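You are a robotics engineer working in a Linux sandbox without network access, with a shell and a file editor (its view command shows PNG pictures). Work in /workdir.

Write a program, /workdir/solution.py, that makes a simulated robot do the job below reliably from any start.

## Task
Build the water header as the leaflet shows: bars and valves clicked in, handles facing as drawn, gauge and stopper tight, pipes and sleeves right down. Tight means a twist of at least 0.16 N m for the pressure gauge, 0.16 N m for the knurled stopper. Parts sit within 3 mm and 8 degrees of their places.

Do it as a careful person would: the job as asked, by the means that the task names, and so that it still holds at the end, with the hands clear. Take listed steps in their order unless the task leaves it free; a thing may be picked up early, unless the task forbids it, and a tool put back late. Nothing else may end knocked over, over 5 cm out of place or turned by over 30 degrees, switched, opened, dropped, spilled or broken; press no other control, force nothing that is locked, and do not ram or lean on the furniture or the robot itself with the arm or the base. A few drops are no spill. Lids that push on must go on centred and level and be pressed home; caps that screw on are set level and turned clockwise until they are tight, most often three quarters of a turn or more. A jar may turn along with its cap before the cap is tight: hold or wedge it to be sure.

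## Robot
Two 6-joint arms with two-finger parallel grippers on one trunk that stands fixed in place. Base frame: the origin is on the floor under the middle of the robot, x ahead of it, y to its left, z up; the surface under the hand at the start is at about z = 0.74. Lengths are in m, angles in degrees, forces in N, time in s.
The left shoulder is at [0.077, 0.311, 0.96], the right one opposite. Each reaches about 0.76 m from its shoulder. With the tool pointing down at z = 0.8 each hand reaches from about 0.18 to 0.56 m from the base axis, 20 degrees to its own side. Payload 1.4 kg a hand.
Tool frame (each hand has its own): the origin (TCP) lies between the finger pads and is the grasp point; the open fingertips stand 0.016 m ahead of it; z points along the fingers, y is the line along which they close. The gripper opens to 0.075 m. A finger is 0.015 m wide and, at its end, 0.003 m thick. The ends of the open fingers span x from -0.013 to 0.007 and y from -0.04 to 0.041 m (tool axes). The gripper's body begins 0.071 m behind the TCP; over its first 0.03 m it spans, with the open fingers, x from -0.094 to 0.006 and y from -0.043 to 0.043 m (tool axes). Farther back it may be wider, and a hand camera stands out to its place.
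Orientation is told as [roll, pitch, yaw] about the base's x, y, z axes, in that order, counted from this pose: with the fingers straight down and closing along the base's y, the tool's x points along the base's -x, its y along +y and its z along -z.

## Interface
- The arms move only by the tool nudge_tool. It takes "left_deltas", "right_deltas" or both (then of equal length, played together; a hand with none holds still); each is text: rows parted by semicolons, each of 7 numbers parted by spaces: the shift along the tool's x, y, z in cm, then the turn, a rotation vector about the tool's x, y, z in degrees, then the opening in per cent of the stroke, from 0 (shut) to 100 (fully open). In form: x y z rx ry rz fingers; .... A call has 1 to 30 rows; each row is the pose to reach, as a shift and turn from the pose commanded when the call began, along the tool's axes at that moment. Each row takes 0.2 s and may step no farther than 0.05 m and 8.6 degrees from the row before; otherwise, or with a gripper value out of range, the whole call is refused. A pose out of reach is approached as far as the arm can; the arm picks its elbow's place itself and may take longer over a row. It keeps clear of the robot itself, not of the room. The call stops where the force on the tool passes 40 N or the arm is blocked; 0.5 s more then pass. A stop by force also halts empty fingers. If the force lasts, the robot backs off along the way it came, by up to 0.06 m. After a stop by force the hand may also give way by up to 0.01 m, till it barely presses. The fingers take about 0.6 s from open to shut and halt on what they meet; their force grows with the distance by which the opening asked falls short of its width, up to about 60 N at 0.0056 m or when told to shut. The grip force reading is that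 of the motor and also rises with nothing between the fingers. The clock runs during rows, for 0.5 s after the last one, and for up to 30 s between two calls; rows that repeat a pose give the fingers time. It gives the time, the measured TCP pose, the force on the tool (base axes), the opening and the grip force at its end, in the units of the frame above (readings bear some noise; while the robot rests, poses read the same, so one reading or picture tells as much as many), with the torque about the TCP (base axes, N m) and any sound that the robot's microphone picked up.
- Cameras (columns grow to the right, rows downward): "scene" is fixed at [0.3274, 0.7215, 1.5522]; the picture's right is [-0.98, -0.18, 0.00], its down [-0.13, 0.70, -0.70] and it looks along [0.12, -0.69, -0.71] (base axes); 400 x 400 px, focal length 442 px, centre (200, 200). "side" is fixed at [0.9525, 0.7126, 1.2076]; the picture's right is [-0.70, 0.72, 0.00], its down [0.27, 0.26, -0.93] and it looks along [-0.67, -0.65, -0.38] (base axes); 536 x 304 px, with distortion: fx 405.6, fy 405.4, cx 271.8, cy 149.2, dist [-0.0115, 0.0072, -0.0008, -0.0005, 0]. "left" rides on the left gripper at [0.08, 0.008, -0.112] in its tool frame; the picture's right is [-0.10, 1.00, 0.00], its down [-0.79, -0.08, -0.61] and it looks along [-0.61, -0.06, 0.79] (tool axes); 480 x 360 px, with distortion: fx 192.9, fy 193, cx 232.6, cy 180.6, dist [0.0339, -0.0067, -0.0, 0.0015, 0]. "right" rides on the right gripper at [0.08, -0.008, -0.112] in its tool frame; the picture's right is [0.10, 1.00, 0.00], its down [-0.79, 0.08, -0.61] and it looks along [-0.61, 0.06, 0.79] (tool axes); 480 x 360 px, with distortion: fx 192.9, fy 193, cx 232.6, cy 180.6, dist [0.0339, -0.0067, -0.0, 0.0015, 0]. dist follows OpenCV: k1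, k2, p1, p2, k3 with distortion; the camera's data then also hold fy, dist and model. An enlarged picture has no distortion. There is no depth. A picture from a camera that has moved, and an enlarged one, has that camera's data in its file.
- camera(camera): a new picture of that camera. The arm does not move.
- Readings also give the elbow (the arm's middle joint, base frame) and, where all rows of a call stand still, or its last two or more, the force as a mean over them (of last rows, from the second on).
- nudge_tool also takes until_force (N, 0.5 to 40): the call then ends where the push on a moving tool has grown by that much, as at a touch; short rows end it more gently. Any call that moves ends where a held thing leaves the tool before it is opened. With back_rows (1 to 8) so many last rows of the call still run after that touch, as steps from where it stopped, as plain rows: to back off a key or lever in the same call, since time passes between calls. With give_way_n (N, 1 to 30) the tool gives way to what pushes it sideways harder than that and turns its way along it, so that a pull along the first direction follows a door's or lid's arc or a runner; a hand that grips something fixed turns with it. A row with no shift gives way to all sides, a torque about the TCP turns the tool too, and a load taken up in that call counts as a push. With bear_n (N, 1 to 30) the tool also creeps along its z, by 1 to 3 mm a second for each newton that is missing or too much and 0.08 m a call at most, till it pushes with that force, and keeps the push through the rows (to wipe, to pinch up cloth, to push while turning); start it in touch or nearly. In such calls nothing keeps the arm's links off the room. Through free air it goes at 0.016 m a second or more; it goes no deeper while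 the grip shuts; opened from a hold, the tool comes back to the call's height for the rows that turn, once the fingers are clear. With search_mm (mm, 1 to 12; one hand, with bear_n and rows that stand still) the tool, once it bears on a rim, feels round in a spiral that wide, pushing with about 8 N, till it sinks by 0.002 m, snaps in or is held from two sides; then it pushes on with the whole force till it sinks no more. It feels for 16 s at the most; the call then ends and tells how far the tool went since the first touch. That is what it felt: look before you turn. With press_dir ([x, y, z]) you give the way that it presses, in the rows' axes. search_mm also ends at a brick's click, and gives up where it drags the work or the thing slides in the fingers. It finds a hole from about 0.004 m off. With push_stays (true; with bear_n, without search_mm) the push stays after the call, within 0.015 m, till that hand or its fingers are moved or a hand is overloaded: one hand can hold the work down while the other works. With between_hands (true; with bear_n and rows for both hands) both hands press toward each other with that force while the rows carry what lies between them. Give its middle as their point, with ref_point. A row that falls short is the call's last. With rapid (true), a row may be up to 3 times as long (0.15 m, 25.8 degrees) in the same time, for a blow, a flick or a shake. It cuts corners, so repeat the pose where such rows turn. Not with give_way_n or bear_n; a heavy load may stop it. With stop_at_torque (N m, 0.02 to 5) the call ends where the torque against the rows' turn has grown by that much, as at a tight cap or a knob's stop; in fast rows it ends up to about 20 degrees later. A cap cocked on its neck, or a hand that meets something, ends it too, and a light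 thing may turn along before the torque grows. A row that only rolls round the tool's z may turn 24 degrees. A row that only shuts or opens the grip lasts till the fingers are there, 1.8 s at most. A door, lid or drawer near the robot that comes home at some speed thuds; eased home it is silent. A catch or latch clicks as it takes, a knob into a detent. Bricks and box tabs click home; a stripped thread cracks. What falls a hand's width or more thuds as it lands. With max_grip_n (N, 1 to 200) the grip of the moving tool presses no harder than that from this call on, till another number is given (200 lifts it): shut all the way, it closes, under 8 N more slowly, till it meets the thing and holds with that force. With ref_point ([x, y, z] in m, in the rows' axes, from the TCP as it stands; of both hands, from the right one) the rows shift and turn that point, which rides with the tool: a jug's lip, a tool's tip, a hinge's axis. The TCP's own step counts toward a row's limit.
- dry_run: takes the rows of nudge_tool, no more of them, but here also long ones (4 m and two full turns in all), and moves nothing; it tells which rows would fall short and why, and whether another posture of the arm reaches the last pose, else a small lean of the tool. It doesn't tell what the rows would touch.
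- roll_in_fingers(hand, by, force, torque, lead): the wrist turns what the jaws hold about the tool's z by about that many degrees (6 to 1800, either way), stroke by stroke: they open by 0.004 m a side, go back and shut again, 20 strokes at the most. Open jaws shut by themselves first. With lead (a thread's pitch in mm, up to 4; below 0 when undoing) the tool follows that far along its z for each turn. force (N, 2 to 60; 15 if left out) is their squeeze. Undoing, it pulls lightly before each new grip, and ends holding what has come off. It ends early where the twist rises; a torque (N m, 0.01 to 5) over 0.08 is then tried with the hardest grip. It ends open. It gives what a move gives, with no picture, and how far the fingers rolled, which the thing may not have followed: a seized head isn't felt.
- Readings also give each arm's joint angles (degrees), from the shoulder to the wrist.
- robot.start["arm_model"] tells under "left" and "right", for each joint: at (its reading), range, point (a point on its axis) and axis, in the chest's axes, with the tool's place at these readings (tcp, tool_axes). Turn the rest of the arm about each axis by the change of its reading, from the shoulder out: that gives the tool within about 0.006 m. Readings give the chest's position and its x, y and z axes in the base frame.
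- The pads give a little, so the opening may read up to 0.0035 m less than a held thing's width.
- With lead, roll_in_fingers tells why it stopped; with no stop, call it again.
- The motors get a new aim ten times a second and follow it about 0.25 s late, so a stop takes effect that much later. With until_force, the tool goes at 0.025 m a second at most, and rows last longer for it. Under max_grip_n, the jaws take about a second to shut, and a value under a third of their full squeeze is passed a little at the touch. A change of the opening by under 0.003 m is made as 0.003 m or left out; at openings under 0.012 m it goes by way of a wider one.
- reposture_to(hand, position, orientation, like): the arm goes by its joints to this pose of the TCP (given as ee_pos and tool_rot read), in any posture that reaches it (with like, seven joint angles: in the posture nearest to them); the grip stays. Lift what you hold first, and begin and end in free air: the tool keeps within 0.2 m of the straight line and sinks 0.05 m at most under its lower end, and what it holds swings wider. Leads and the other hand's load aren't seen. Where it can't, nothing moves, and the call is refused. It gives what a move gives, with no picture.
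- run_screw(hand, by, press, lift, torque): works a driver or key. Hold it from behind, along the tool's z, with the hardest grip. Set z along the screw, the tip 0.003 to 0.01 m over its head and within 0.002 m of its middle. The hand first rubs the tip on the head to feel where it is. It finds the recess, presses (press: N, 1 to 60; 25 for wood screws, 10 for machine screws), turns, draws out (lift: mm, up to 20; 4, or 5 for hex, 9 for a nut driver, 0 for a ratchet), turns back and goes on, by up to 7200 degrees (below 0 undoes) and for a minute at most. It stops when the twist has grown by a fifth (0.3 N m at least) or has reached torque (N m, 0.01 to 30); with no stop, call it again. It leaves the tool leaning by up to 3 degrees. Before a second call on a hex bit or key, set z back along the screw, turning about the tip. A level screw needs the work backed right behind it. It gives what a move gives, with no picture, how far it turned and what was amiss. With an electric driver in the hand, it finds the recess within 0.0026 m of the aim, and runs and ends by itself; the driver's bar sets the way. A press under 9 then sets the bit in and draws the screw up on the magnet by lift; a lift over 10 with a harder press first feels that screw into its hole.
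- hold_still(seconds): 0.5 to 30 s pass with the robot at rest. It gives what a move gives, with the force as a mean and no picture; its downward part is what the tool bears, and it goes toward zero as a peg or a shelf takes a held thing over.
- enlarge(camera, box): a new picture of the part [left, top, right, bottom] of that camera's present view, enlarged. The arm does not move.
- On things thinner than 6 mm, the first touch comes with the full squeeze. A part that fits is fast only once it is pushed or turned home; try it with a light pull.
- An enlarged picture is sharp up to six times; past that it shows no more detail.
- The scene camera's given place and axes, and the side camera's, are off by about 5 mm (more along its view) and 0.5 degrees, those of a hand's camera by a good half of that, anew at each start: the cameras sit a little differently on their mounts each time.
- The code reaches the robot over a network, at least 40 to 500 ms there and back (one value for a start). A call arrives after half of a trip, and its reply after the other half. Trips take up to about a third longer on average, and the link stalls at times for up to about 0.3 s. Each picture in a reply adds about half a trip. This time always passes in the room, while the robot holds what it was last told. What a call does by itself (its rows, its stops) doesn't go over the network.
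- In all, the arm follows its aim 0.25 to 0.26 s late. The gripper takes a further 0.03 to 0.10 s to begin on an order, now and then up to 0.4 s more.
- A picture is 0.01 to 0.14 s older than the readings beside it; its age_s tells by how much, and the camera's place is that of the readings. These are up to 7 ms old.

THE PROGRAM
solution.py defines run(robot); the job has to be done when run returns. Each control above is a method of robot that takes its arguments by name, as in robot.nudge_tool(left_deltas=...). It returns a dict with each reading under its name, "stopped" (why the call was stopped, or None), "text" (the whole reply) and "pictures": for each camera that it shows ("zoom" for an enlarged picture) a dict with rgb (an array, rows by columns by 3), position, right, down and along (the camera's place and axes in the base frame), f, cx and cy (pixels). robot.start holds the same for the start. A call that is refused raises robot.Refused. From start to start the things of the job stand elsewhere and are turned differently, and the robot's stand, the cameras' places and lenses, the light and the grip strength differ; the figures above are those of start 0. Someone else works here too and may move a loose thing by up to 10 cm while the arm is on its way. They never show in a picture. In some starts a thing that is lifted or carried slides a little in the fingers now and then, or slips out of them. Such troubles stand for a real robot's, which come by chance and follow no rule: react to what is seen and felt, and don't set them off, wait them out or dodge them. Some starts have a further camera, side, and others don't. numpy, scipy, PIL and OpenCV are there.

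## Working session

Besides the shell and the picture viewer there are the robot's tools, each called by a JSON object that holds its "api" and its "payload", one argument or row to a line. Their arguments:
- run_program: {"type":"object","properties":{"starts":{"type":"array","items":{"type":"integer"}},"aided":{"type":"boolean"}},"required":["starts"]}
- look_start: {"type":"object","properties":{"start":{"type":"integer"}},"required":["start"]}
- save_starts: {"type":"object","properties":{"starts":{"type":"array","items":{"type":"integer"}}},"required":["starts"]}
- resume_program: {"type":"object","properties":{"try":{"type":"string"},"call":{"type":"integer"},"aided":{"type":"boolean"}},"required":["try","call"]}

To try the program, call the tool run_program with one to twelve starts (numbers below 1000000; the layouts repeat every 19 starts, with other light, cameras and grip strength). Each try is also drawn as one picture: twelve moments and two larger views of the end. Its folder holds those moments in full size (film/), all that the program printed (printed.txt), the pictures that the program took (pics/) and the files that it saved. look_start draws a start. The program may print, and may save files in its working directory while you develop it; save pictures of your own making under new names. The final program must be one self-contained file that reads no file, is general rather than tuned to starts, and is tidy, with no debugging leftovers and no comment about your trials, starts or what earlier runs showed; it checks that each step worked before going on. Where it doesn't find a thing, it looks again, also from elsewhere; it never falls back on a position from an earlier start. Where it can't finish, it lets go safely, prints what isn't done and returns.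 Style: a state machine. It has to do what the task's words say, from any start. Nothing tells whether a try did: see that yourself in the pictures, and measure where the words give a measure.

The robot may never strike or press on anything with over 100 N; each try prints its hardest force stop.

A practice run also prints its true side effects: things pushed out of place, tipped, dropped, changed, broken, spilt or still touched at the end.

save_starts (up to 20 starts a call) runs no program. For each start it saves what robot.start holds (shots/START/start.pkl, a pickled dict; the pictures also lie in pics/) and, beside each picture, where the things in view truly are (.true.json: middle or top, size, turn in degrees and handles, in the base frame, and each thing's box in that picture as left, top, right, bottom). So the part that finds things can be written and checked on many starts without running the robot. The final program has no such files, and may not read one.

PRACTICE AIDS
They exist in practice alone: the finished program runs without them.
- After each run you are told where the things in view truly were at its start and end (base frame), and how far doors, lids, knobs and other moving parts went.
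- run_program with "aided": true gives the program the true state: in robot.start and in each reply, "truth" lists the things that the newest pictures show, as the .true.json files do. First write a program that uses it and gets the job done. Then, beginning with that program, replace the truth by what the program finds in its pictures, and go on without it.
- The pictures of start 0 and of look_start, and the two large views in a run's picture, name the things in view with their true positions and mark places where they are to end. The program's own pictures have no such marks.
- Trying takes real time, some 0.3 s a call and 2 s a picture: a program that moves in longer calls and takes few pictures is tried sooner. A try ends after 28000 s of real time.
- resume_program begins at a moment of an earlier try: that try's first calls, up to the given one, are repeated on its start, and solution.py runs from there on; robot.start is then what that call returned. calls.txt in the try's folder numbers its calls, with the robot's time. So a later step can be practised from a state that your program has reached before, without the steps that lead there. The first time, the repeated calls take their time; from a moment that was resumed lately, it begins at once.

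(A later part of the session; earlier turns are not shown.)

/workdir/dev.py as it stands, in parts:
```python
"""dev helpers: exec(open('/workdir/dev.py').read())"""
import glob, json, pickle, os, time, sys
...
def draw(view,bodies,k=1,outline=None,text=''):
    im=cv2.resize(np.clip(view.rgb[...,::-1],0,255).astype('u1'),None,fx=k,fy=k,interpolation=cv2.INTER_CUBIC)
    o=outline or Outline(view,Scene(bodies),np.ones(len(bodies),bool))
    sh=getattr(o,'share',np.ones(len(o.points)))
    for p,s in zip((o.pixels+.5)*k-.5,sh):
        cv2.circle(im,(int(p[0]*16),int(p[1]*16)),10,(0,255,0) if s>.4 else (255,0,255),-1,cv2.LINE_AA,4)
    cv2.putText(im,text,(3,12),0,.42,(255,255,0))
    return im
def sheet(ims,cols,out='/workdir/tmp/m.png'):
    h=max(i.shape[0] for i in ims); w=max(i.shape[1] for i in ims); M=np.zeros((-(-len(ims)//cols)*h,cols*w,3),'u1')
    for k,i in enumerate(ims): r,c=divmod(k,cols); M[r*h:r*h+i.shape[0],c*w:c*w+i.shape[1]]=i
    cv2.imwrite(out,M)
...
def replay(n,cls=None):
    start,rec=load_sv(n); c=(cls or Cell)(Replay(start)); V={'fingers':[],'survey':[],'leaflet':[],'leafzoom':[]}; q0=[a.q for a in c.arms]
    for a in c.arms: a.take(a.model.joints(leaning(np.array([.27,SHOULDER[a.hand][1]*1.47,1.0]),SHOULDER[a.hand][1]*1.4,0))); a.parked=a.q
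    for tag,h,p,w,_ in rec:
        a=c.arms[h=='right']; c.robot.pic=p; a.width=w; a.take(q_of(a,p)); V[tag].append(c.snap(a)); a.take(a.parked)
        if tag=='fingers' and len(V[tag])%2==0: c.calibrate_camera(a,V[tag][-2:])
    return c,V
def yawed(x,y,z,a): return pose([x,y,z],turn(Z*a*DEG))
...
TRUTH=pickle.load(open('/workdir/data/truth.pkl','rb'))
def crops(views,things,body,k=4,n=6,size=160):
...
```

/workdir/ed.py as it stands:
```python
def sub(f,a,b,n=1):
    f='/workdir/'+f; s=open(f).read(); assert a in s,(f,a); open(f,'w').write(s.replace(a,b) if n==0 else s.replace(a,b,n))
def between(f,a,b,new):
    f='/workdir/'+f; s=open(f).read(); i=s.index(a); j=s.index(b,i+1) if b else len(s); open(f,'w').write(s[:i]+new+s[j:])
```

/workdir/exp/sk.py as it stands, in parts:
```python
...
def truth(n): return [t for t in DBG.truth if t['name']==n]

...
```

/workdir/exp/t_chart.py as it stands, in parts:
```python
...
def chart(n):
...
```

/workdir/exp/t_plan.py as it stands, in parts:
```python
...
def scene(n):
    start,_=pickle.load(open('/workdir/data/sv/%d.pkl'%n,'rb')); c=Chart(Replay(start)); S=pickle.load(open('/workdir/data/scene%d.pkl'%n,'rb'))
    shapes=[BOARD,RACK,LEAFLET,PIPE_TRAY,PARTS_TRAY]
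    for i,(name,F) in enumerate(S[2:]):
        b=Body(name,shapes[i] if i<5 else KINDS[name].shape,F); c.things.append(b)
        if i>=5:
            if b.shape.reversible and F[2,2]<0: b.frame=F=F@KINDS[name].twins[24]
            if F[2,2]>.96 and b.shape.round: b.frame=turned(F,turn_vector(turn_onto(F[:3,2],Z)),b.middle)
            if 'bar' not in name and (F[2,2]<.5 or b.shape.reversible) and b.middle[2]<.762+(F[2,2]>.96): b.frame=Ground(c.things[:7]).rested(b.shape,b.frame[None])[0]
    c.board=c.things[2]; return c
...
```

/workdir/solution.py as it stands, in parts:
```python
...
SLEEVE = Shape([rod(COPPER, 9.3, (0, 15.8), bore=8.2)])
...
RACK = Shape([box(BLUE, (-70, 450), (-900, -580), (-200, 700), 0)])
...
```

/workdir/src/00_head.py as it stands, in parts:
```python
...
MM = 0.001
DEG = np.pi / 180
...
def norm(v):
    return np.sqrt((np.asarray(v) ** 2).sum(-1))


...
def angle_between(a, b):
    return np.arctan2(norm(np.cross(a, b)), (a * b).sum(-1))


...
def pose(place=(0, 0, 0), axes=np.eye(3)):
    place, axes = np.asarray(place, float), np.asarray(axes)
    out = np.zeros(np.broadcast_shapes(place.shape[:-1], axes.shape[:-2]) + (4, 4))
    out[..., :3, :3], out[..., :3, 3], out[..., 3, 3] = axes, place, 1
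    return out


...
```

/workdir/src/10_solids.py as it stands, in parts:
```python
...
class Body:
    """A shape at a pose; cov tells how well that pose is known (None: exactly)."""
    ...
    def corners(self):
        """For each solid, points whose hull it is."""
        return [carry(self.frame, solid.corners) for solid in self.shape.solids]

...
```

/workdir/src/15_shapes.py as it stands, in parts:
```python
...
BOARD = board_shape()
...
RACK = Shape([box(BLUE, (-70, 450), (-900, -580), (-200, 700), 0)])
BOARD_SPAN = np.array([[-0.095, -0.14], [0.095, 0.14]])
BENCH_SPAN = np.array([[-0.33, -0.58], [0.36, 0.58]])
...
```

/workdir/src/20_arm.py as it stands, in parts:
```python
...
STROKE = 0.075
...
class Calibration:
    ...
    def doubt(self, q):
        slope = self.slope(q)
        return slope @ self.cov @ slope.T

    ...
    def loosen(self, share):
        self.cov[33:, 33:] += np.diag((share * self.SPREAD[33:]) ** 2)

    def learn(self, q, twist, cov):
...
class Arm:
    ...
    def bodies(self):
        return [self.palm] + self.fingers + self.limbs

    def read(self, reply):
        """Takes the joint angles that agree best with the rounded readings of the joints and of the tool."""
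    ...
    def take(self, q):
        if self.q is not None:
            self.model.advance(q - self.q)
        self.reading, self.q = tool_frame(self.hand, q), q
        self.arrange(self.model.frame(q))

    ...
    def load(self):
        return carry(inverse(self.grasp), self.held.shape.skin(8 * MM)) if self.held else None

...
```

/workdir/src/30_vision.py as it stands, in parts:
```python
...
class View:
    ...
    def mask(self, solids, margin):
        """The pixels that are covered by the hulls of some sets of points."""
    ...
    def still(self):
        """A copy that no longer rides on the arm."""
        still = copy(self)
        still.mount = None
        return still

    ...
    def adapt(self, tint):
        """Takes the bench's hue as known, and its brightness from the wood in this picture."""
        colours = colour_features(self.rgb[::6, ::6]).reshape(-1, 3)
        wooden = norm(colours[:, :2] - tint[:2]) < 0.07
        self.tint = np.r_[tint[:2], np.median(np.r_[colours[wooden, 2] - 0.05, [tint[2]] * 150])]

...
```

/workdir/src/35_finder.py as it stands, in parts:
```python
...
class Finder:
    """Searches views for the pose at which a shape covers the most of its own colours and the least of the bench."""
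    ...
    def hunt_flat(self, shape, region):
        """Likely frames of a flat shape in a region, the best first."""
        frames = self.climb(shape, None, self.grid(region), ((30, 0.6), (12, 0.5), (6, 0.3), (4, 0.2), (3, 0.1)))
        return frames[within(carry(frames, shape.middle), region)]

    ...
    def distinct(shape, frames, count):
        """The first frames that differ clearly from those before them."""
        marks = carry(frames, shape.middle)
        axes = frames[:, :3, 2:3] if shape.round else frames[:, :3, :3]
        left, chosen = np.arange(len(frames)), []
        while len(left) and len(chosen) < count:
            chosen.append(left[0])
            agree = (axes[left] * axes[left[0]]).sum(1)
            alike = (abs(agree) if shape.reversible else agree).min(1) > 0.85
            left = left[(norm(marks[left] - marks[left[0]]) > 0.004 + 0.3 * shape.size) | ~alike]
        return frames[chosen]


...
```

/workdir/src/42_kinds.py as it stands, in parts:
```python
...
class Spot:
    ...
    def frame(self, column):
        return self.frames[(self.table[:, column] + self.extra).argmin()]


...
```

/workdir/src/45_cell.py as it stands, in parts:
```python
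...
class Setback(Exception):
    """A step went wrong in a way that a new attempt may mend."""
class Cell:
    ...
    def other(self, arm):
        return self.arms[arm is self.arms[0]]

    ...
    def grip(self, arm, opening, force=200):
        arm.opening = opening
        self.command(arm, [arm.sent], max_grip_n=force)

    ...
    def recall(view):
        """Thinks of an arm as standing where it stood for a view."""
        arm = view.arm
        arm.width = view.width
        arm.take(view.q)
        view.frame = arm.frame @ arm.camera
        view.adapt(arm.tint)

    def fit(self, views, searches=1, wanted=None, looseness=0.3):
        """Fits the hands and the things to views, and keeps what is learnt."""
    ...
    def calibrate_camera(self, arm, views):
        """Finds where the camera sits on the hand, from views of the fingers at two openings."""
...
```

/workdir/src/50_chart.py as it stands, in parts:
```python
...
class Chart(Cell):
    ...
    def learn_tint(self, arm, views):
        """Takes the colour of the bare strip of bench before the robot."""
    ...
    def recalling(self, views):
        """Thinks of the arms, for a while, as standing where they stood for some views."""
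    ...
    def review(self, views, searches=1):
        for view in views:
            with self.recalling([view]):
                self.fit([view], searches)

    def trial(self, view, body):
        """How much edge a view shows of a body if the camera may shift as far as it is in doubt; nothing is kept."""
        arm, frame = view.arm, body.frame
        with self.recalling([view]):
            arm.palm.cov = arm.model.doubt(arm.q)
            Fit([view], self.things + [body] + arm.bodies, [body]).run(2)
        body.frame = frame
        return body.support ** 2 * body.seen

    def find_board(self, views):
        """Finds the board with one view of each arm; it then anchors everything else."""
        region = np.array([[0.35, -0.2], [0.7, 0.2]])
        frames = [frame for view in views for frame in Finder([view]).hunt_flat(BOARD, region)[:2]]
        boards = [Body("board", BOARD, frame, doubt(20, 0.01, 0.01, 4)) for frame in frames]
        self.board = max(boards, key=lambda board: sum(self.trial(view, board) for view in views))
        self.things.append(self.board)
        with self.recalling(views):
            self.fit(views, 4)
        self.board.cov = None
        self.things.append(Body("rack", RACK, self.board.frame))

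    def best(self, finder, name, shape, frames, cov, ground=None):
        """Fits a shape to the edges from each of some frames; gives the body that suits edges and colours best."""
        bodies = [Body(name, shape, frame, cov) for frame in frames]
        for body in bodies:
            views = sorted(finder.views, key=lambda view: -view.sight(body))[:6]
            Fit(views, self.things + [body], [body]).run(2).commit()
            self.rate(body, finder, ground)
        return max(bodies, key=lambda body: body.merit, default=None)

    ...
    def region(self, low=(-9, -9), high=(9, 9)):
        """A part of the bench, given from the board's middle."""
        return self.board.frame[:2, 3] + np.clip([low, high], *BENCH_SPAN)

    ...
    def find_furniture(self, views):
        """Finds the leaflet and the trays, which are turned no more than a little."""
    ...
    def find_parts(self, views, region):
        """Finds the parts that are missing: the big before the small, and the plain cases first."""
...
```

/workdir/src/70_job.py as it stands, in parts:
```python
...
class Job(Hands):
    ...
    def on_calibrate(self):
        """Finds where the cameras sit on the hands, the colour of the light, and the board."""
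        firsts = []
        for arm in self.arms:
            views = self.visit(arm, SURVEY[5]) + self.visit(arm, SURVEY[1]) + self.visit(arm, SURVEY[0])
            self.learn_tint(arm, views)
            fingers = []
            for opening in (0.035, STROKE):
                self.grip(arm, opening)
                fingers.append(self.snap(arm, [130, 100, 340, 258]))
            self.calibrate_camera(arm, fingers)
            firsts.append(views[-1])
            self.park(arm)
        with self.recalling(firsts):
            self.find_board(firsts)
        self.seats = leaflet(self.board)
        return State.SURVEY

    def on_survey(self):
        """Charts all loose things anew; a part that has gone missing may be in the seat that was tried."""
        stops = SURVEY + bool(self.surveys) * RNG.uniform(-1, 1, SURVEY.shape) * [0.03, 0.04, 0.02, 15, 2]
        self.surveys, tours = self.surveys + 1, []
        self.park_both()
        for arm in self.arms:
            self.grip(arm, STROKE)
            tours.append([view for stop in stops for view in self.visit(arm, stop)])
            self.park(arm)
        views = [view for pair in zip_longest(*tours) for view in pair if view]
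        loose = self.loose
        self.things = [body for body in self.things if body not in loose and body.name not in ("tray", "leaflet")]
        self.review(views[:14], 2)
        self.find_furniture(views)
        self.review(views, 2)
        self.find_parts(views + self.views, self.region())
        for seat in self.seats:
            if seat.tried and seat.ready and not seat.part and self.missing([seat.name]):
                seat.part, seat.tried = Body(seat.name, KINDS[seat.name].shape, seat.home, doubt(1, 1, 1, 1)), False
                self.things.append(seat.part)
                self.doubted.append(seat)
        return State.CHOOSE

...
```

```bash
cd /workdir; grep -h "close_in" tmp/mock5.txt | head -30; grep -h "approach off" runs/043_*/log.txt | sed 's/.*approach off//; s/part moved.*//' | awk '{print}' | python -c "
import sys,re,numpy as np
D=np.array([[float(x) for x in re.findall(r'-?\d+\.?\d*',l)][:3] for l in sys.stdin]); print(np.sort(np.linalg.norm(D,axis=1)).round(1))"; python - <<'EOF'
import pickle
T=pickle.load(open('/workdir/data/truth.pkl','rb'))
for n in range(19):
    print(n,[(t['name'],[round(x*1000) for x in t['centre']],round(t['tilt'])) for t in T[n] if t['tilt']>8])
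EOF
```

```text
  close_in True [-0. -0. -0.] mm [ 0.  0. -0.] deg
  close_in False [-4.4 -2.5 -0.6] mm [ 0.1  1.  -0.1] deg
  close_in False [-4.  -2.3 -0.6] mm [ 0.1  1.  -0.6] deg
  close_in True [-0.4 -0.9 -0.7] mm [ 0.3 -0.3  0.3] deg
  close_in False [-3.2  2.  -7.2] mm [ 0.   0.6 -1.1] deg
  close_in False [-2.4  1.4 -4. ] mm [ 0.   0.4 -0.5] deg
  close_in True [-0.6  0.5 -1.3] mm [ 0.1  0.1 -0.1] deg
  close_in True [-0. -0. -0.] mm [ 0.  0. -0.] deg
  close_in False [-3.5 -0.5 -9.4] mm [-0.1  1.   0. ] deg
  close_in False [-1.9 -0.3 -5.2] mm [-0.1  0.6  0. ] deg
  close_in True [-0.8 -0.1 -0.8] mm [-0.   0.2  0. ] deg
  close_in True [-1.1  0.1 -0.9] mm [0.  0.2 0. ] deg
  close_in True [-0.4  0.3 -0.2] mm [0.1 0.1 0. ] deg
  close_in True [-0.2  0.2 -0.4] mm [0.1 0.  0. ] deg
  close_in True [-0.1  0.4 -0.3] mm [0.1 0.  0.1] deg
  close_in True [-1.1 -0.3 -0.6] mm [-0.1  0.2  0. ] deg
  close_in True [-1.1 -0.1 -0.5] mm [-0.   0.2  0. ] deg
  close_in True [-0.2 -0.  -0.2] mm [-0.  0. -0.] deg
  close_in True [-0.2  0.  -0.1] mm [0. 0. 0.] deg
  close_in True [-0.2  0.1 -0.1] mm [-0.  0.  0.] deg
  close_in True [-0.2 -0.  -0.3] mm [-0.   0.1 -0. ] deg
  close_in True [-0.1 -0.  -0.2] mm [-0.  0. -0.] deg
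  close_in True [-0.1  0.2 -0.2] mm [0. 0. 0.] deg
  close_in True [-0.   0.  -0.2] mm [0. 0. 0.] deg
  close_in True [-0.1 -0.1 -0.2] mm [-0.  0. -0.] deg
  close_in True [-0.1  0.  -0.1] mm [-0.  0.  0.] deg
  close_in True [ 0. -0.  0.] mm [-0.  0.  0.] deg
[ 0.1  0.3  0.3  0.3  0.4  0.4  0.4  0.4  0.4  0.5  0.5  0.5  0.5  0.5
  0.5  0.5  0.5  0.6  0.6  0.6  0.6  0.6  0.6  0.6  0.7  0.7  0.7  0.7
  0.7  0.7  0.8  0.8  0.8  0.9  0.9  0.9  0.9  0.9  0.9  0.9  0.9  0.9
  1.   1.   1.1  1.1  1.1  1.1  1.1  1.1  1.2  1.2  1.2  1.2  1.2  1.3
  1.3  1.4  1.4  1.4  1.5  1.5  1.5  1.5  1.6  1.7  1.8  2.   2.   2.1
  2.2  2.2  2.3  2.9  2.9  3.   3.2  3.4  3.7  3.9  4.9  5.3  6.3  6.3
  6.5  7.7 10.5 11.9 15.5]
0 [('cold water bar', [235, 232, 763], 86), ('blue handled valve', [488, -188, 760], 81), ('hot water bar', [404, 194, 770], 90)]
1 [('copper sleeve', [444, -407, 749], 90), ('cold water bar', [352, 253, 754], 90), ('hot water bar', [497, 174, 768], 90)]
2 [('cold water bar', [330, 308, 763], 94)]
3 [('cold water bar', [369, 259, 760], 90)]
4 [('cold water bar', [340, 387, 762], 94), ('hot water bar', [519, 332, 770], 90)]
5 [('copper sleeve', [432, -410, 749], 90), ('cold water bar', [396, 400, 766], 85)]
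6 [('cold water bar', [340, 210, 767], 82), ('hot water bar', [441, 302, 770], 90)]
7 [('copper sleeve', [394, -390, 749], 90), ('cold water bar', [389, 363, 761], 67), ('blue handled valve', [485, -120, 775], 12), ('hot water bar', [530, 234, 770], 90)]
8 [('cold water bar', [299, 265, 760], 70), ('blue handled valve', [587, -62, 768], 35)]
9 [('cold water bar', [362, 319, 770], 90), ('hot water bar', [461, 377, 770], 90)]
10 [('cold water bar', [288, 153, 764], 91)]
11 [('copper sleeve', [335, -356, 749], 90), ('cold water bar', [277, 430, 754], 90), ('hot water bar', [423, 468, 770], 90)]
12 [('cold water bar', [368, 249, 770], 90)]
13 [('copper sleeve', [419, -118, 763], 20), ('cold water bar', [321, 380, 764], 83), ('hot water bar', [438, 442, 770], 90)]
14 [('copper sleeve', [347, -205, 749], 90), ('cold water bar', [339, 316, 768], 90), ('hot water bar', [457, 168, 770], 90)]
15 [('cold water bar', [352, 342, 763], 101), ('hot water bar', [519, 240, 770], 90)]
16 [('copper sleeve', [453, -357, 750], 90), ('cold water bar', [286, 356, 761], 101), ('hot water bar', [410, 483, 770], 90), ('red handled valve', [622, -382, 753], 90)]
17 [('cold water bar', [389, 289, 770], 90)]
18 [('cold water bar', [398, 268, 770], 90), ('hot water bar', [490, 400, 770], 90), ('red handled valve', [562, -443, 757], 90)]
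```

```bash
cd /workdir; cat > tmp/v8.py <<'EOF'
exec(open('/workdir/dev.py').read())
n=int(sys.argv[1]); name=sys.argv[2]
c,V=replay(n,Chart); S=V['survey']
for a in c.arms: c.learn_tint(a,[v for v in S if v.arm is a])
c.find_board([S[0],S[9]]); c.review([S[i+9*k] for i in (0,1,8,6,3,2,7) for k in (0,1)],2); c.find_furniture(S); c.review(S,2); c.find_parts(S,c.region())
pickle.dump([(b.name,b.frame) for b in c.things],open('/workdir/data/scene%d.pkl'%n,'wb'))
print([(b.name,(b.middle/MM).round(),round(angle_between(b.frame[:3,2],Z)/DEG),round(b.quality,2)) for b in c.things[2:]])
b=min([b for b in c.things if b.name==name],key=lambda b:b.frame[2,2])
for v in S: c.recall(v)
sheet(crops([v.still() for v in S],c.things,b,size=260),3)
EOF
python tmp/v8.py 8 "blue valve"; sed -n 1,200p exp/t_plan.py
```

```text
exec(open('/workdir/dev.py').read())
def desc(T):
    z=T[:3,2]; t=np.arccos(np.clip(-z[2],-1,1))/DEG
    return 'a%.0f t%.0f'%(np.arctan2(z[1],z[0])/DEG,t*(1 if T[2,0]<0.01 else -1))
def scene(n):
    start,_=pickle.load(open('/workdir/data/sv/%d.pkl'%n,'rb')); c=Chart(Replay(start)); S=pickle.load(open('/workdir/data/scene%d.pkl'%n,'rb'))
    shapes=[BOARD,RACK,LEAFLET,PIPE_TRAY,PARTS_TRAY]
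    for i,(name,F) in enumerate(S[2:]):
        b=Body(name,shapes[i] if i<5 else KINDS[name].shape,F); c.things.append(b)
        if i>=5:
            if b.shape.reversible and F[2,2]<0: b.frame=F=F@KINDS[name].twins[24]
            if F[2,2]>.96 and b.shape.round: b.frame=turned(F,turn_vector(turn_onto(F[:3,2],Z)),b.middle)
            if 'bar' not in name and (F[2,2]<.5 or b.shape.reversible) and b.middle[2]<.762+(F[2,2]>.96): b.frame=Ground(c.things[:7]).rested(b.shape,b.frame[None])[0]
    c.board=c.things[2]; return c
def job(n):
    c=scene(n); seats=leaflet(c.board); used=[]; out=[]; t0=time.time()
    for seat in seats:
        if seat.carrier is None: continue
        parts=[b for b in c.things if b.name==seat.name and b not in used]; best=None
        for p in sorted(parts,key=lambda b:(b.frame[2,2]<.9,b.middle[0]+abs(b.middle[1]))):
            best=Planner(c,p,[]).move(seat)
            if best: break
        if not best: out.append('%s NONE(%d)'%(seat.name,len(parts))); 
        else:
            s='%s %.0f:'%(seat.name[:1]+seat.name.split()[-1][:2],best.cost)
            for k in range(5):
                m=best; s+=' %s%.0f[%s>%s%s]'%(m.arm.hand[0],m.width*1e3,desc(m.start@m.grip),desc(m.end@m.grip),'_' if m.end[2,2]<.5 else '~' if m.end[2,2]<.98 else '')
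                if m.stand is None: break
                p.frame=m.stand; best=Planner(c,p,[]).move(seat)
                if not best: s+=' LOST'; break
            if VERB or k>(seat.stage==1) or m.cost>9: out.append(s)
        if parts: p.frame=seat.home; seat.part=p; used.append(p)
    print(n,'%.0fs'%(time.time()-t0),' | '.join(out),flush=True)
VERB=len(sys.argv)==2
if __name__=='__main__':
    for n in map(int,sys.argv[1:]): job(n)Traceback (most recent call last):
  File "/workdir/tmp/v8.py", line 3, in <module>
    c,V=replay(n,Chart); S=V['survey']
        ~~~~~~^^^^^^^^^
  File "<string>", line 32, in replay
  File "/workdir/src/45_cell.py", line 264, in calibrate_camera
    raise Setback("the %s camera doesn't show the fingers" % arm.hand)
Setback: the left camera doesn't show the fingers
```

```bash
cd /workdir; python - <<'EOF'
from ed import *
sub('dev.py',"""        if tag=='fingers' and len(V[tag])%2==0: c.calibrate_camera(a,V[tag][-2:])
""","""    for a in c.arms:
        c.learn_tint(a,[v for v in V['survey'] if v.arm is a]); fs=[v for v in V['fingers'] if v.arm is a]
        for v in fs: v.adapt(a.tint)
        c.calibrate_camera(a,fs)
    for v in V['survey']:
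        a=v.arm; a.width=v.width; a.take(v.q); c.recall(v)
        v.hidden=v.mask([p for b in a.bodies[:3]+c.other(a).bodies for p in b.corners()],int(v.f/45)); a.take(a.parked)
""")
EOF
python tmp/v8.py 8 "blue valve"
```

```text
[('board', array([554.,  81., 770.]), 0, 0.0), ('rack', array([ 753., -656.,  990.]), 0, 0.0), ('leaflet', array([790., 165., 875.]), 0, np.float64(0.81)), ('tray', array([443., 392., 748.]), 0, np.float64(0.31)), ('tray', array([ 508., -225.,  748.]), 0, np.float64(0.33)), ('cold bar', array([300., 261., 760.]), 69, np.float64(0.31)), ('hot bar', array([439., 392., 777.]), 0, np.float64(0.27)), ('red pipe', array([533., 309., 796.]), 0, np.float64(0.55)), ('red pipe', array([523., 358., 796.]), 0, np.float64(0.52)), ('blue pipe', array([512., 407., 796.]), 0, np.float64(0.33)), ('blue pipe', array([501., 456., 796.]), 0, np.float64(0.31)), ('blue pipe', array([490., 505., 796.]), 0, np.float64(0.24)), ('gauge', array([ 633., -174.,  765.]), 0, np.float64(0.31)), ('red valve', array([ 587., -438.,  753.]), 92, np.float64(0.28)), ('stopper', array([ 635., -275.,  757.]), 0, np.float64(0.29)), ('blue valve', array([593., -65., 769.]), 35, np.float64(0.21)), ('sleeve', array([ 482., -176.,  764.]), 0, np.float64(0.3)), ('sleeve', array([ 483., -227.,  764.]), 0, np.float64(0.31)), ('sleeve', array([ 481., -126.,  764.]), 0, np.float64(0.26)), ('sleeve', array([ 484., -277.,  764.]), 0, np.float64(0.23)), ('sleeve', array([ 484., -327.,  764.]), 0, np.float64(0.22)), ('blue valve', array([ 552., -175.,  777.]), 0, np.float64(0.1)), ('blue valve', array([ 552., -225.,  778.]), 0, np.float64(0.1)), ('red valve', array([ 553., -276.,  777.]), 0, np.float64(0.1))]
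```

View /workdir/tmp/m.png

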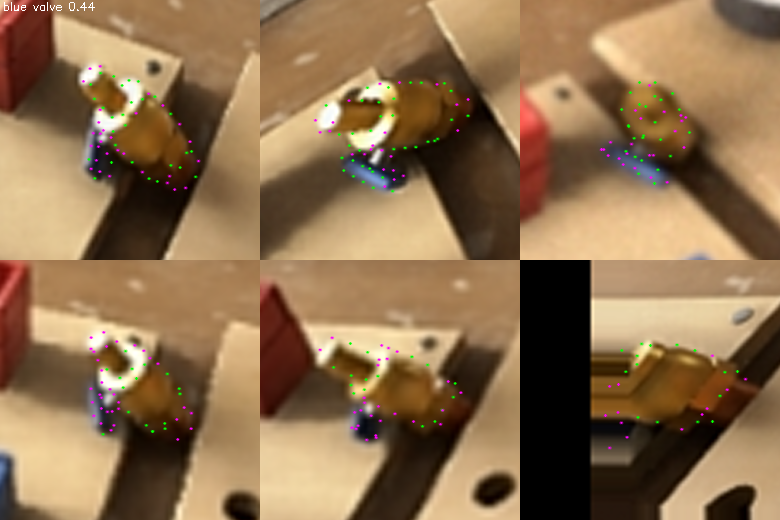

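```bash
cd /workdir; cat > tmp/v9.py <<'EOF'
exec(open('/workdir/dev.py').read())
n=int(sys.argv[1])
c,V=replay(n,Chart); S=V['survey']
c.find_board([S[0],S[9]]); c.review([S[i+9*k] for i in (0,1,8,6,3,2,7) for k in (0,1)],2); c.find_furniture(S); c.review(S,2); c.find_parts(S,c.region())
print([(b.name,round(float(b.quality),2),round(float(b.support),2)) for b in c.things[7:]])
ims=[]
for b in sorted(c.things[7:],key=lambda b:b.quality)[:3]: ims+=crops([v.still() for v in S],c.things,b,size=190)
sheet(ims,6)
EOF
python tmp/v9.py 8
```

```text
[('cold bar', 0.3, 0.49), ('hot bar', 0.26, 0.46), ('red pipe', 0.55, 0.65), ('red pipe', 0.52, 0.62), ('blue pipe', 0.34, 0.63), ('blue pipe', 0.3, 0.53), ('blue pipe', 0.23, 0.48), ('blue valve', 0.22, 0.44), ('red valve', 0.23, 0.45), ('stopper', 0.27, 0.48), ('sleeve', 0.29, 0.63), ('sleeve', 0.23, 0.56), ('gauge', 0.15, 0.67), ('sleeve', 0.14, 0.51), ('sleeve', 0.15, 0.55), ('sleeve', 0.16, 0.31), ('blue valve', 0.12, 0.6), ('red valve', 0.12, 0.58), ('blue valve', 0.1, 0.56)]
```

View /workdir/tmp/m.png

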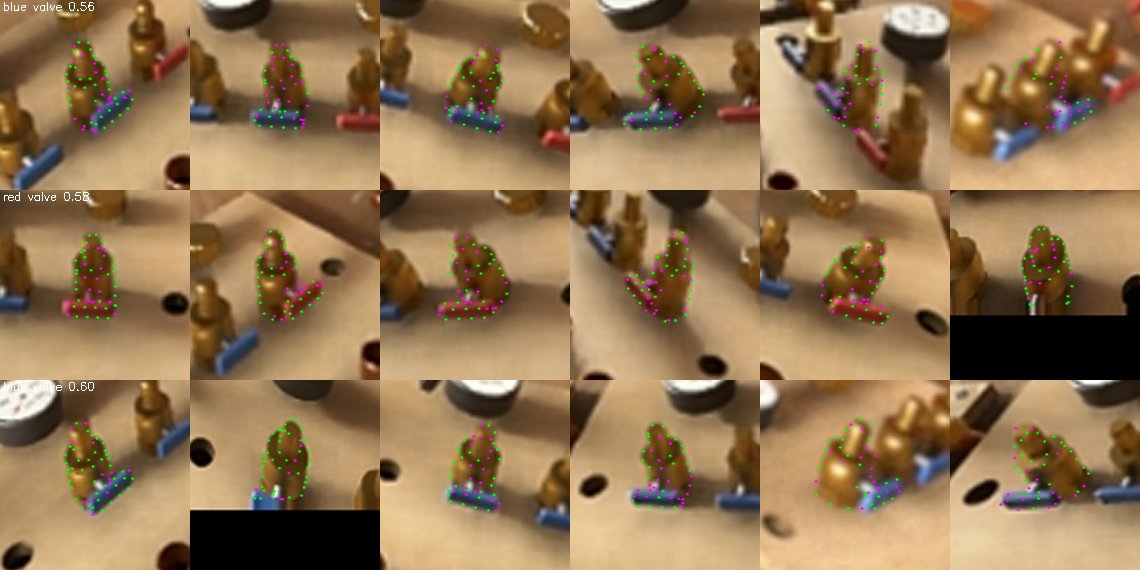

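```bash
cd /workdir; cat > exp/t_tray.py <<'EOF'
exec(open('/workdir/dev.py').read())
for n in map(int,sys.argv[1:]):
    f='/workdir/data/pre%d.pkl'%n
    c,V=replay(n,Chart); S=V['survey']
    c.find_board([S[0],S[9]]); c.review([S[i+9*k] for i in (0,1,8,6,3,2,7) for k in (0,1)],2)
    out=[]; base=list(c.things)
    for rep in range(3):
        c.things=list(base); t=time.time(); c.find_furniture(S)
        out.append(' '.join('(%.0f %.0f %.0f q%.2f s%.2f)'%(*(b.frame[:2,3]/MM),np.arctan2(b.frame[1,0],b.frame[0,0])/DEG,b.quality,b.support) for b in c.things[-2:]))
    T=[t for t in TRUTH[n] if 'valve' in t['name'] and t['tilt']<2 and t['centre'][2]>.776]
    print(n,'valves x',[round(t['centre'][0]*1e3) for t in T],' | '.join(out),'%.0fs'%(time.time()-t),flush=True)
    if len(sys.argv)==2: sheet([np.ascontiguousarray(draw(v.still(),c.things[2:],1)[::-1,::-1]) for v in S[9:]],3)
EOF
time ./T exp/t_tray.py
```

```text
0 valves x [433, 428, 423] (407 279 6 q0.57 s0.41) (423 -367 -8 q1.50 s0.52) | (407 279 6 q0.57 s0.41) (423 -367 -8 q1.50 s0.52) | (407 280 6 q0.57 s0.41) (423 -367 -8 q1.50 s0.52) 4s
1 valves x [494, 494, 494, 494] (504 351 0 q0.56 s0.41) (502 -270 -0 q2.68 s0.61) | (504 351 0 q0.56 s0.41) (502 -270 -0 q2.68 s0.61) | (504 351 0 q0.56 s0.41) (502 -270 -0 q2.68 s0.61) 4s
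2 valves x [505, 506, 507] (504 300 -18 q1.06 s0.43) (514 -350 1 q1.89 s0.58) | (504 300 -18 q1.05 s0.43) (514 -350 1 q1.90 s0.58) | (504 300 -18 q1.06 s0.43) (514 -350 1 q1.90 s0.59) 4s
3 valves x [467, 459, 451, 443] (504 387 10 q0.95 s0.42) (452 -302 -10 q2.06 s0.56) | (504 387 10 q0.97 s0.42) (453 -303 -10 q2.01 s0.55) | (504 391 9 q0.94 s0.42) (453 -303 -10 q2.01 s0.55) 4s
4 valves x [470, 474, 477, 480] (535 395 -1 q0.31 s0.42) (478 -292 2 q1.35 s0.42) | (535 395 -1 q0.31 s0.42) (478 -292 2 q1.35 s0.42) | (535 395 -1 q0.31 s0.42) (478 -292 2 q1.34 s0.42) 4s
5 valves x [494, 494, 494, 494] (528 360 -15 q0.91 s0.44) (496 -271 -1 q2.92 s0.61) | (528 360 -15 q0.91 s0.44) (496 -271 -1 q2.92 s0.61) | (528 360 -15 q0.91 s0.44) (496 -271 -1 q2.91 s0.61) 4s
6 valves x [494, 494, 494] (428 370 10 q0.62 s0.52) (505 -271 1 q2.18 s0.61) | (428 370 10 q0.62 s0.52) (505 -271 1 q2.18 s0.61) | (428 370 10 q0.62 s0.52) (505 -271 1 q2.18 s0.61) 4s
7 valves x [441, 436, 431] (507 345 -2 q0.60 s0.35) (445 -258 -5 q1.68 s0.58) | (507 345 -2 q0.60 s0.35) (445 -258 -5 q1.68 s0.58) | (507 345 -2 q0.60 s0.35) (445 -258 -5 q1.68 s0.58) 4s
8 valves x [544, 544, 544] (440 390 12 q0.40 s0.35) (520 -225 2 q0.15 s0.16) | (440 390 12 q0.40 s0.35) (558 -224 1 q0.72 s0.42) | (440 390 12 q0.39 s0.35) (558 -224 1 q0.72 s0.42) 4s
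9 valves x [494, 494, 494] (431 404 25 q0.34 s0.36) (498 -224 -0 q2.13 s0.49) | (431 404 25 q0.34 s0.36) (498 -224 -0 q2.12 s0.49) | (431 404 25 q0.34 s0.36) (498 -224 -0 q2.12 s0.49) 4s
10 valves x [494, 494, 494, 494] (439 246 11 q0.84 s0.45) (489 -377 -2 q1.63 s0.53) | (439 246 11 q0.84 s0.45) (489 -377 -2 q1.63 s0.53) | (439 246 11 q0.84 s0.45) (489 -377 -2 q1.63 s0.53) 3s
11 valves x [459, 444, 429, 413] (445 401 5 q0.46 s0.41) (430 -249 -19 q1.11 s0.42) | (445 401 5 q0.41 s0.36) (430 -249 -19 q1.11 s0.42) | (445 401 5 q0.46 s0.41) (430 -249 -19 q1.11 s0.42) 4s
12 valves x [494, 494, 494] (491 332 -16 q0.50 s0.38) (500 -274 0 q1.98 s0.54) | (491 332 -16 q0.50 s0.38) (500 -274 0 q1.98 s0.54) | (491 332 -16 q0.50 s0.38) (500 -274 0 q1.99 s0.54) 4s
13 valves x [473, 473, 472, 471] (466 370 10 q1.31 s0.53) (482 -252 -1 q1.50 s0.53) | (466 370 10 q1.31 s0.53) (482 -252 -1 q1.50 s0.53) | (466 370 10 q1.30 s0.53) (482 -252 -1 q1.50 s0.53) 3s
14 valves x [397, 397, 398, 399] (460 251 8 q0.55 s0.44) (406 -347 2 q1.20 s0.49) | (460 251 8 q0.55 s0.44) (406 -347 2 q1.19 s0.48) | (460 251 8 q0.55 s0.44) (406 -347 2 q1.20 s0.49) 3s
15 valves x [354, 355, 356] (478 349 4 q0.31 s0.36) (368 -257 2 q1.62 s0.49) | (478 349 4 q0.31 s0.36) (368 -257 2 q1.62 s0.49) | (478 349 4 q0.31 s0.36) (368 -257 2 q1.62 s0.49) 4s
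16 valves x [494, 494, 494, 494] (432 384 23 q0.66 s0.44) (504 -225 0 q1.50 s0.41) | (432 384 23 q0.66 s0.44) (504 -225 0 q1.51 s0.41) | (432 384 23 q0.66 s0.44) (504 -225 0 q1.50 s0.41) 3s
17 valves x [463, 462, 461, 460] (460 432 8 q0.62 s0.39) (466 -233 -1 q2.23 s0.59) | (460 432 8 q0.61 s0.39) (466 -233 -1 q2.23 s0.59) | (460 432 8 q0.61 s0.39) (466 -233 -1 q2.23 s0.59) 4s
18 valves x [499, 500, 500, 500] (489 353 3 q0.72 s0.41) (510 -261 1 q1.30 s0.51) | (489 353 3 q0.72 s0.41) (510 -261 1 q1.30 s0.51) | (489 353 3 q0.72 s0.41) (510 -261 1 q1.30 s0.51) 3s
real	2m8.333s
user	3m56.542s
sys	0m6.309s
```

```bash
cd /workdir; python - <<'EOF'
from ed import *
sub('src/35_finder.py',"((30, 0.6), (12, 0.5), (6, 0.3), (4, 0.2), (3, 0.1))","((70, 0.6), (30, 0.5), (14, 0.3), (9, 0.2), (7, 0.1))")
sub('src/35_finder.py',"> 0.004 + 0.3 * shape.size)","> 0.004 + 0.3 * min(shape.size, 0.06))")
sub('src/50_chart.py',"hunt_flat(BOARD, region)[:2]]","hunt_flat(BOARD, region)[:3]]")
sub('src/15_shapes.py',"BOARD_SPAN = np.array([[-0.095, -0.14], [0.095, 0.14]])","BOARD_SPAN = np.array([[-0.11, -0.163], [0.11, 0.163]])")
sub('exp/t_chart.py',"    for a in c.arms: c.learn_tint(a,[v for v in S if v.arm is a])\n","")
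EOF
(./T exp/t_chart.py > tmp/chart.txt 2>&1; cat tmp/chart.txt)
```

```text
0 22 ba44 ba41 pi62 pi56 pi54 pi51 pi47 ga51 st58 va40 va37 va40 va37 va38 sl31 sl33 sl30 sl27 sl23
0      MISSING [] 
1 23 ba38 ba34 pi62 pi58 pi42 pi39 pi38 ga53 va47 va37 va33 va30 va29 sl33 sl32 st27 sl29 sl17 sl18
1      MISSING [] sleeve e3 dz2 tilt 20/90 q0.18
2 22 ba42 ba37 pi67 pi49 pi53 pi52 pi48 ga56 va48 va37 st58 va41 va41 va34 sl46 sl42 sl43 sl40 sl38
2      MISSING [] 
3 26 ba42 ba41 pi61 pi60 pi52 pi43 pi45 va49 ga53 va43 va39 va36 st36 sl31 sl27 sl24 sl27 sl24 va47
3      MISSING [] 
4 21 ba47 ba42 pi65 pi65 pi47 pi49 pi48 ga47 st57 va40 va32 va31 va29 va27 sl38 sl33 sl34 sl30 sl30
4      MISSING [] 
5 26 ba50 ba49 pi68 pi64 pi59 pi55 pi48 ga46 va49 va40 va39 va36 va35 sl38 sl33 st37 sl31 sl27 sl34
5      MISSING [] 
6 23 ba51 ba49 pi69 pi66 pi55 pi57 pi59 ga56 va49 va39 va43 va35 va42 st48 sl40 sl39 sl36 sl35 sl32
6      MISSING [] 
7 26 ba39 ba34 pi64 pi58 pi46 pi45 pi38 ga49 va48 va35 va37 va38 sl42 sl37 sl33 sl35 st35 va23 sl30
7      MISSING [] cold bar e2 dz-1 tilt 73/67 q0.34
8 32 ba31 ba27 pi55 pi52 pi34 pi32 pi22 ga41 va37 va35 st45 va34 va31 va22 sl31 sl33 sl25 sl25 sl26
8      MISSING [] cold bar e3 dz0 tilt 68/70 q0.31
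9 25 ba40 ba39 pi57 pi56 pi37 pi39 pi32 ga50 st55 va35 va32 va29 sl35 va24 va23 sl28 sl31 sl26 sl23
9      MISSING [] 
10 22 ba42 ba46 pi67 pi60 pi50 pi52 pi50 ga56 st54 va42 va39 va33 va34 sl33 sl33 sl33 sl31 va24 sl27
10      MISSING [] 
11 25 ba46 ba42 pi69 pi64 pi55 pi54 pi42 ga51 va42 st57 va39 va36 va35 va30 sl40 sl27 sl25 sl21 sl20
11      MISSING [] 
12 26 ba45 ba42 pi60 pi59 pi47 pi44 pi41 ga39 va41 va32 va32 va32 sl43 st40 va26 sl34 sl35 sl35 sl32
12      MISSING [] 
13 90 ga35 sl19 sl17 va16 pi17 sl15 st15 va9 sl11 pi13
13      MISSING ['cold bar', 'hot bar', 'blue pipe', 'red pipe', 'red pipe', 'blue valve', 'blue valve', 'blue valve', 'sleeve'] blue pipe e1052 dz-16 tilt 0/0 q0.17; blue pipe e1073 dz-16 tilt 0/0 q0.13
14 25 ba52 ba50 pi66 pi64 pi53 pi52 pi49 ga57 va52 st69 va52 va49 va42 va41 sl34 sl32 sl32 sl28
14      MISSING ['sleeve'] 
15 28 ba42 ba41 pi65 pi57 pi47 pi40 pi41 st57 va38 va39 va32 ga24 va30 va30 sl37 sl35 sl25 sl23 sl22
15      MISSING [] 
16 34 ba38 ba34 pi60 pi60 pi46 pi31 pi25 st55 va31 va30 va29 ga20 va24 sl32 va23 sl24 sl27 sl28 sl21
16      MISSING [] 
17 25 ba40 ba37 pi64 pi61 pi51 pi47 pi49 ga52 st64 va39 va43 va44 va36 va31 sl33 sl30 sl28 sl28 sl26
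17      MISSING [] 
18 27 ba29 ba32 pi57 pi52 pi34 pi28 pi27 ga43 va49 va41 va35 va36 va33 sl31 sl34 sl33 sl33 st32 sl24
18      MISSING [] 
```

```bash
cd /workdir; cat > exp/t_board.py <<'EOF'
exec(open('/workdir/dev.py').read())
for n in map(int,sys.argv[1:]):
  out=[]
  for rep in range(int(os.environ.get('REP',3))):
    c,V=replay(n,Chart); S=V['survey']; t=time.time()
    c.find_board([S[0],S[9]]); b=c.board; s0=b.support
    c.review([S[i+9*k] for i in (0,1,8,6,3,2,7) for k in (0,1)],2)
    f=[c.fit([v],0) and b.support for v in (S[0],S[9]) if c.recall(v) is None]
    out.append('(%.0f %.0f %.0f s%.2f/%.2f %.2f)'%(*(b.frame[:2,3]/MM),np.arctan2(b.frame[1,0],b.frame[0,0])/DEG,s0,*f))
  print(n,*out,'%.0fs'%(time.time()-t),flush=True)
EOF
REP=8 ./T exp/t_board.py 13 13
```

```text
13 (503 33 0 s0.76/0.76 0.75) (503 33 0 s0.76/0.76 0.76) (503 32 0 s0.76/0.77 0.75) (503 33 0 s0.76/0.76 0.76) (503 33 0 s0.76/0.76 0.76) (492 16 -9 s0.47/0.76 0.71) (503 33 0 s0.76/0.76 0.76) (503 32 0 s0.76/0.77 0.75) 2s
13 (503 33 0 s0.76/0.76 0.75) (503 33 0 s0.76/0.76 0.76) (503 32 0 s0.76/0.77 0.75) (503 33 0 s0.76/0.76 0.76) (503 33 0 s0.76/0.76 0.76) (492 16 -9 s0.47/0.76 0.71) (503 33 0 s0.76/0.76 0.76) (503 32 0 s0.76/0.77 0.75) 2s
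```

```bash
cd /workdir; python - <<'EOF'
from ed import *
between('src/50_chart.py',"    def trial(self, view, body):","    def best(self",'''    def trial(self, views, frame):
        """Fits a board and both hands to views; gives the board and what the arms would learn, but keeps nothing."""
        board, models = Body("board", BOARD, frame, doubt(20, 0.01, 0.01, 4)), [arm.model for arm in self.arms]
        self.things.append(board)
        for arm in self.arms:
            arm.model = copy(arm.model)
        with self.recalling(views):
            self.fit(views, 4)
        self.things.pop()
        learnt = [arm.model for arm in self.arms]
        for arm, arm.model in zip(self.arms, models):
            arm.take(arm.q)
        return board, learnt

    def find_board(self, views):
        """Finds the board with one view of each arm; it then anchors everything else."""
        region = np.array([[0.35, -0.2], [0.7, 0.2]])
        frames = [frame for view in 2 * views for frame in Finder([view]).hunt_flat(BOARD, region)[:3]]
        trials = [self.trial(views, frame) for frame in frames]
        board, learnt = max(trials, key=lambda trial: trial[0].support ** 3 * trial[0].seen, default=(None, None))
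        if board is None or board.support < 0.5:
            raise Setback("the board isn't in sight")
        for arm, arm.model in zip(self.arms, learnt):
            arm.take(arm.q)
        self.board, board.cov = board, None
        self.things += [board, Body("rack", RACK, board.frame)]

''')
sub('src/20_arm.py',"""        self.cov[33:, 33:] += np.diag((share * self.SPREAD[33:]) ** 2)
""","""        self.cov = self.cov + np.diag(np.r_[np.zeros(33), share * self.SPREAD[33:]] ** 2)

    def forget(self, share):
        self.cov = self.cov + np.diag((share * self.SPREAD) ** 2)
""")
sub('src/70_job.py',"""        with self.recalling(firsts):
            self.find_board(firsts)
""","""        self.find_board(firsts)
""")
sub('src/70_job.py',"""            self.grip(arm, STROKE)
            tours""","""            arm.model.forget(0.15)
            self.grip(arm, STROKE)
            tours""")
EOF
grep -n "self.cov\b" src/20_arm.py; time REP=3 ./T exp/t_board.py
```

```text
75:        self.hand, self.state, self.cov = hand, 0 * self.SPREAD, np.diag(self.SPREAD ** 2)
78:        self.cov -= self.cov @ tips.T @ np.linalg.solve(tips @ self.cov @ tips.T + (7 * MM) ** 2 * np.eye(3), tips @ self.cov)
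110:        return slope @ self.cov @ slope.T
117:        self.cov = self.cov * np.outer(keep, keep) + np.diag((1 - keep ** 2) * self.SPREAD ** 2)
120:        self.cov = self.cov + np.diag(np.r_[np.zeros(33), share * self.SPREAD[33:]] ** 2)
123:        self.cov = self.cov + np.diag((share * self.SPREAD) ** 2)
128:        gain = self.cov @ self.slope(q).T @ np.linalg.inv(before)
130:        self.cov = self.cov - 0.97 * gain @ (before - cov) @ gain.T
0 (501 -19 -2 s0.66/0.66 0.65) (501 -20 -2 s0.65/0.65 0.65) (501 -20 -2 s0.65/0.65 0.65) 3s
1 (502 35 -0 s0.65/0.58 0.70) (502 35 -0 s0.65/0.59 0.70) (502 34 -0 s0.65/0.58 0.70) 3s
2 (502 -16 0 s0.75/0.72 0.77) (502 -16 0 s0.75/0.72 0.78) (502 -16 0 s0.74/0.71 0.78) 4s
3 (503 31 -1 s0.68/0.65 0.71) (503 30 -1 s0.68/0.64 0.71) (503 30 -1 s0.68/0.65 0.71) 3s
4 (501 30 -2 s0.72/0.80 0.62) (501 30 -2 s0.72/0.80 0.63) (501 30 -1 s0.72/0.80 0.63) 3s
5 (500 33 -1 s0.77/0.76 0.77) (500 34 -1 s0.77/0.75 0.77) (500 33 -1 s0.77/0.76 0.77) 3s
6 (500 33 1 s0.78/0.77 0.79) (500 33 1 s0.79/0.77 0.79) (500 33 1 s0.78/0.78 0.78) 3s
7 (502 32 0 s0.66/0.62 0.69) (501 33 0 s0.66/0.63 0.69) (502 32 0 s0.67/0.63 0.69) 3s
8 (554 81 1 s0.65/0.63 0.67) (554 81 1 s0.65/0.62 0.68) (556 82 1 s0.66/0.62 0.68) 3s
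9 (500 80 -0 s0.61/0.66 0.56) (500 81 -0 s0.61/0.66 0.56) (500 81 -0 s0.62/0.66 0.57) 3s
10 (500 -68 -2 s0.70/0.66 0.74) (499 -71 -2 s0.71/0.67 0.74) (500 -68 -2 s0.71/0.67 0.75) 4s
11 (503 80 -1 s0.67/0.67 0.67) (502 78 -1 s0.67/0.67 0.68) (503 81 -1 s0.67/0.67 0.67) 3s
12 (500 31 -0 s0.68/0.71 0.65) (500 32 0 s0.68/0.71 0.65) (500 31 -0 s0.68/0.71 0.65) 3s
13 (508 25 -3 s0.76/0.76 0.76) (503 33 0 s0.76/0.76 0.76) (505 29 -1 s0.76/0.76 0.76) 3s
14 (498 -63 1 s0.73/0.71 0.75) (499 -61 1 s0.73/0.71 0.75) (498 -60 1 s0.73/0.70 0.76) 3s
15 (501 33 2 s0.66/0.74 0.57) (501 32 1 s0.66/0.74 0.59) (500 31 1 s0.66/0.74 0.57) 3s
16 (501 90 3 s0.68/0.68 0.66) (502 81 0 s0.68/0.70 0.66) (502 89 3 s0.67/0.68 0.66) 4s
17 (553 81 -1 s0.73/0.72 0.75) (552 81 -1 s0.73/0.72 0.75) (547 84 1 s0.73/0.72 0.75) 4s
18 (500 35 1 s0.63/0.56 0.69) (500 33 0 s0.63/0.55 0.70) (500 32 0 s0.62/0.56 0.69) 4s
real	2m1.657s
user	3m42.434s
sys	0m4.840s
```

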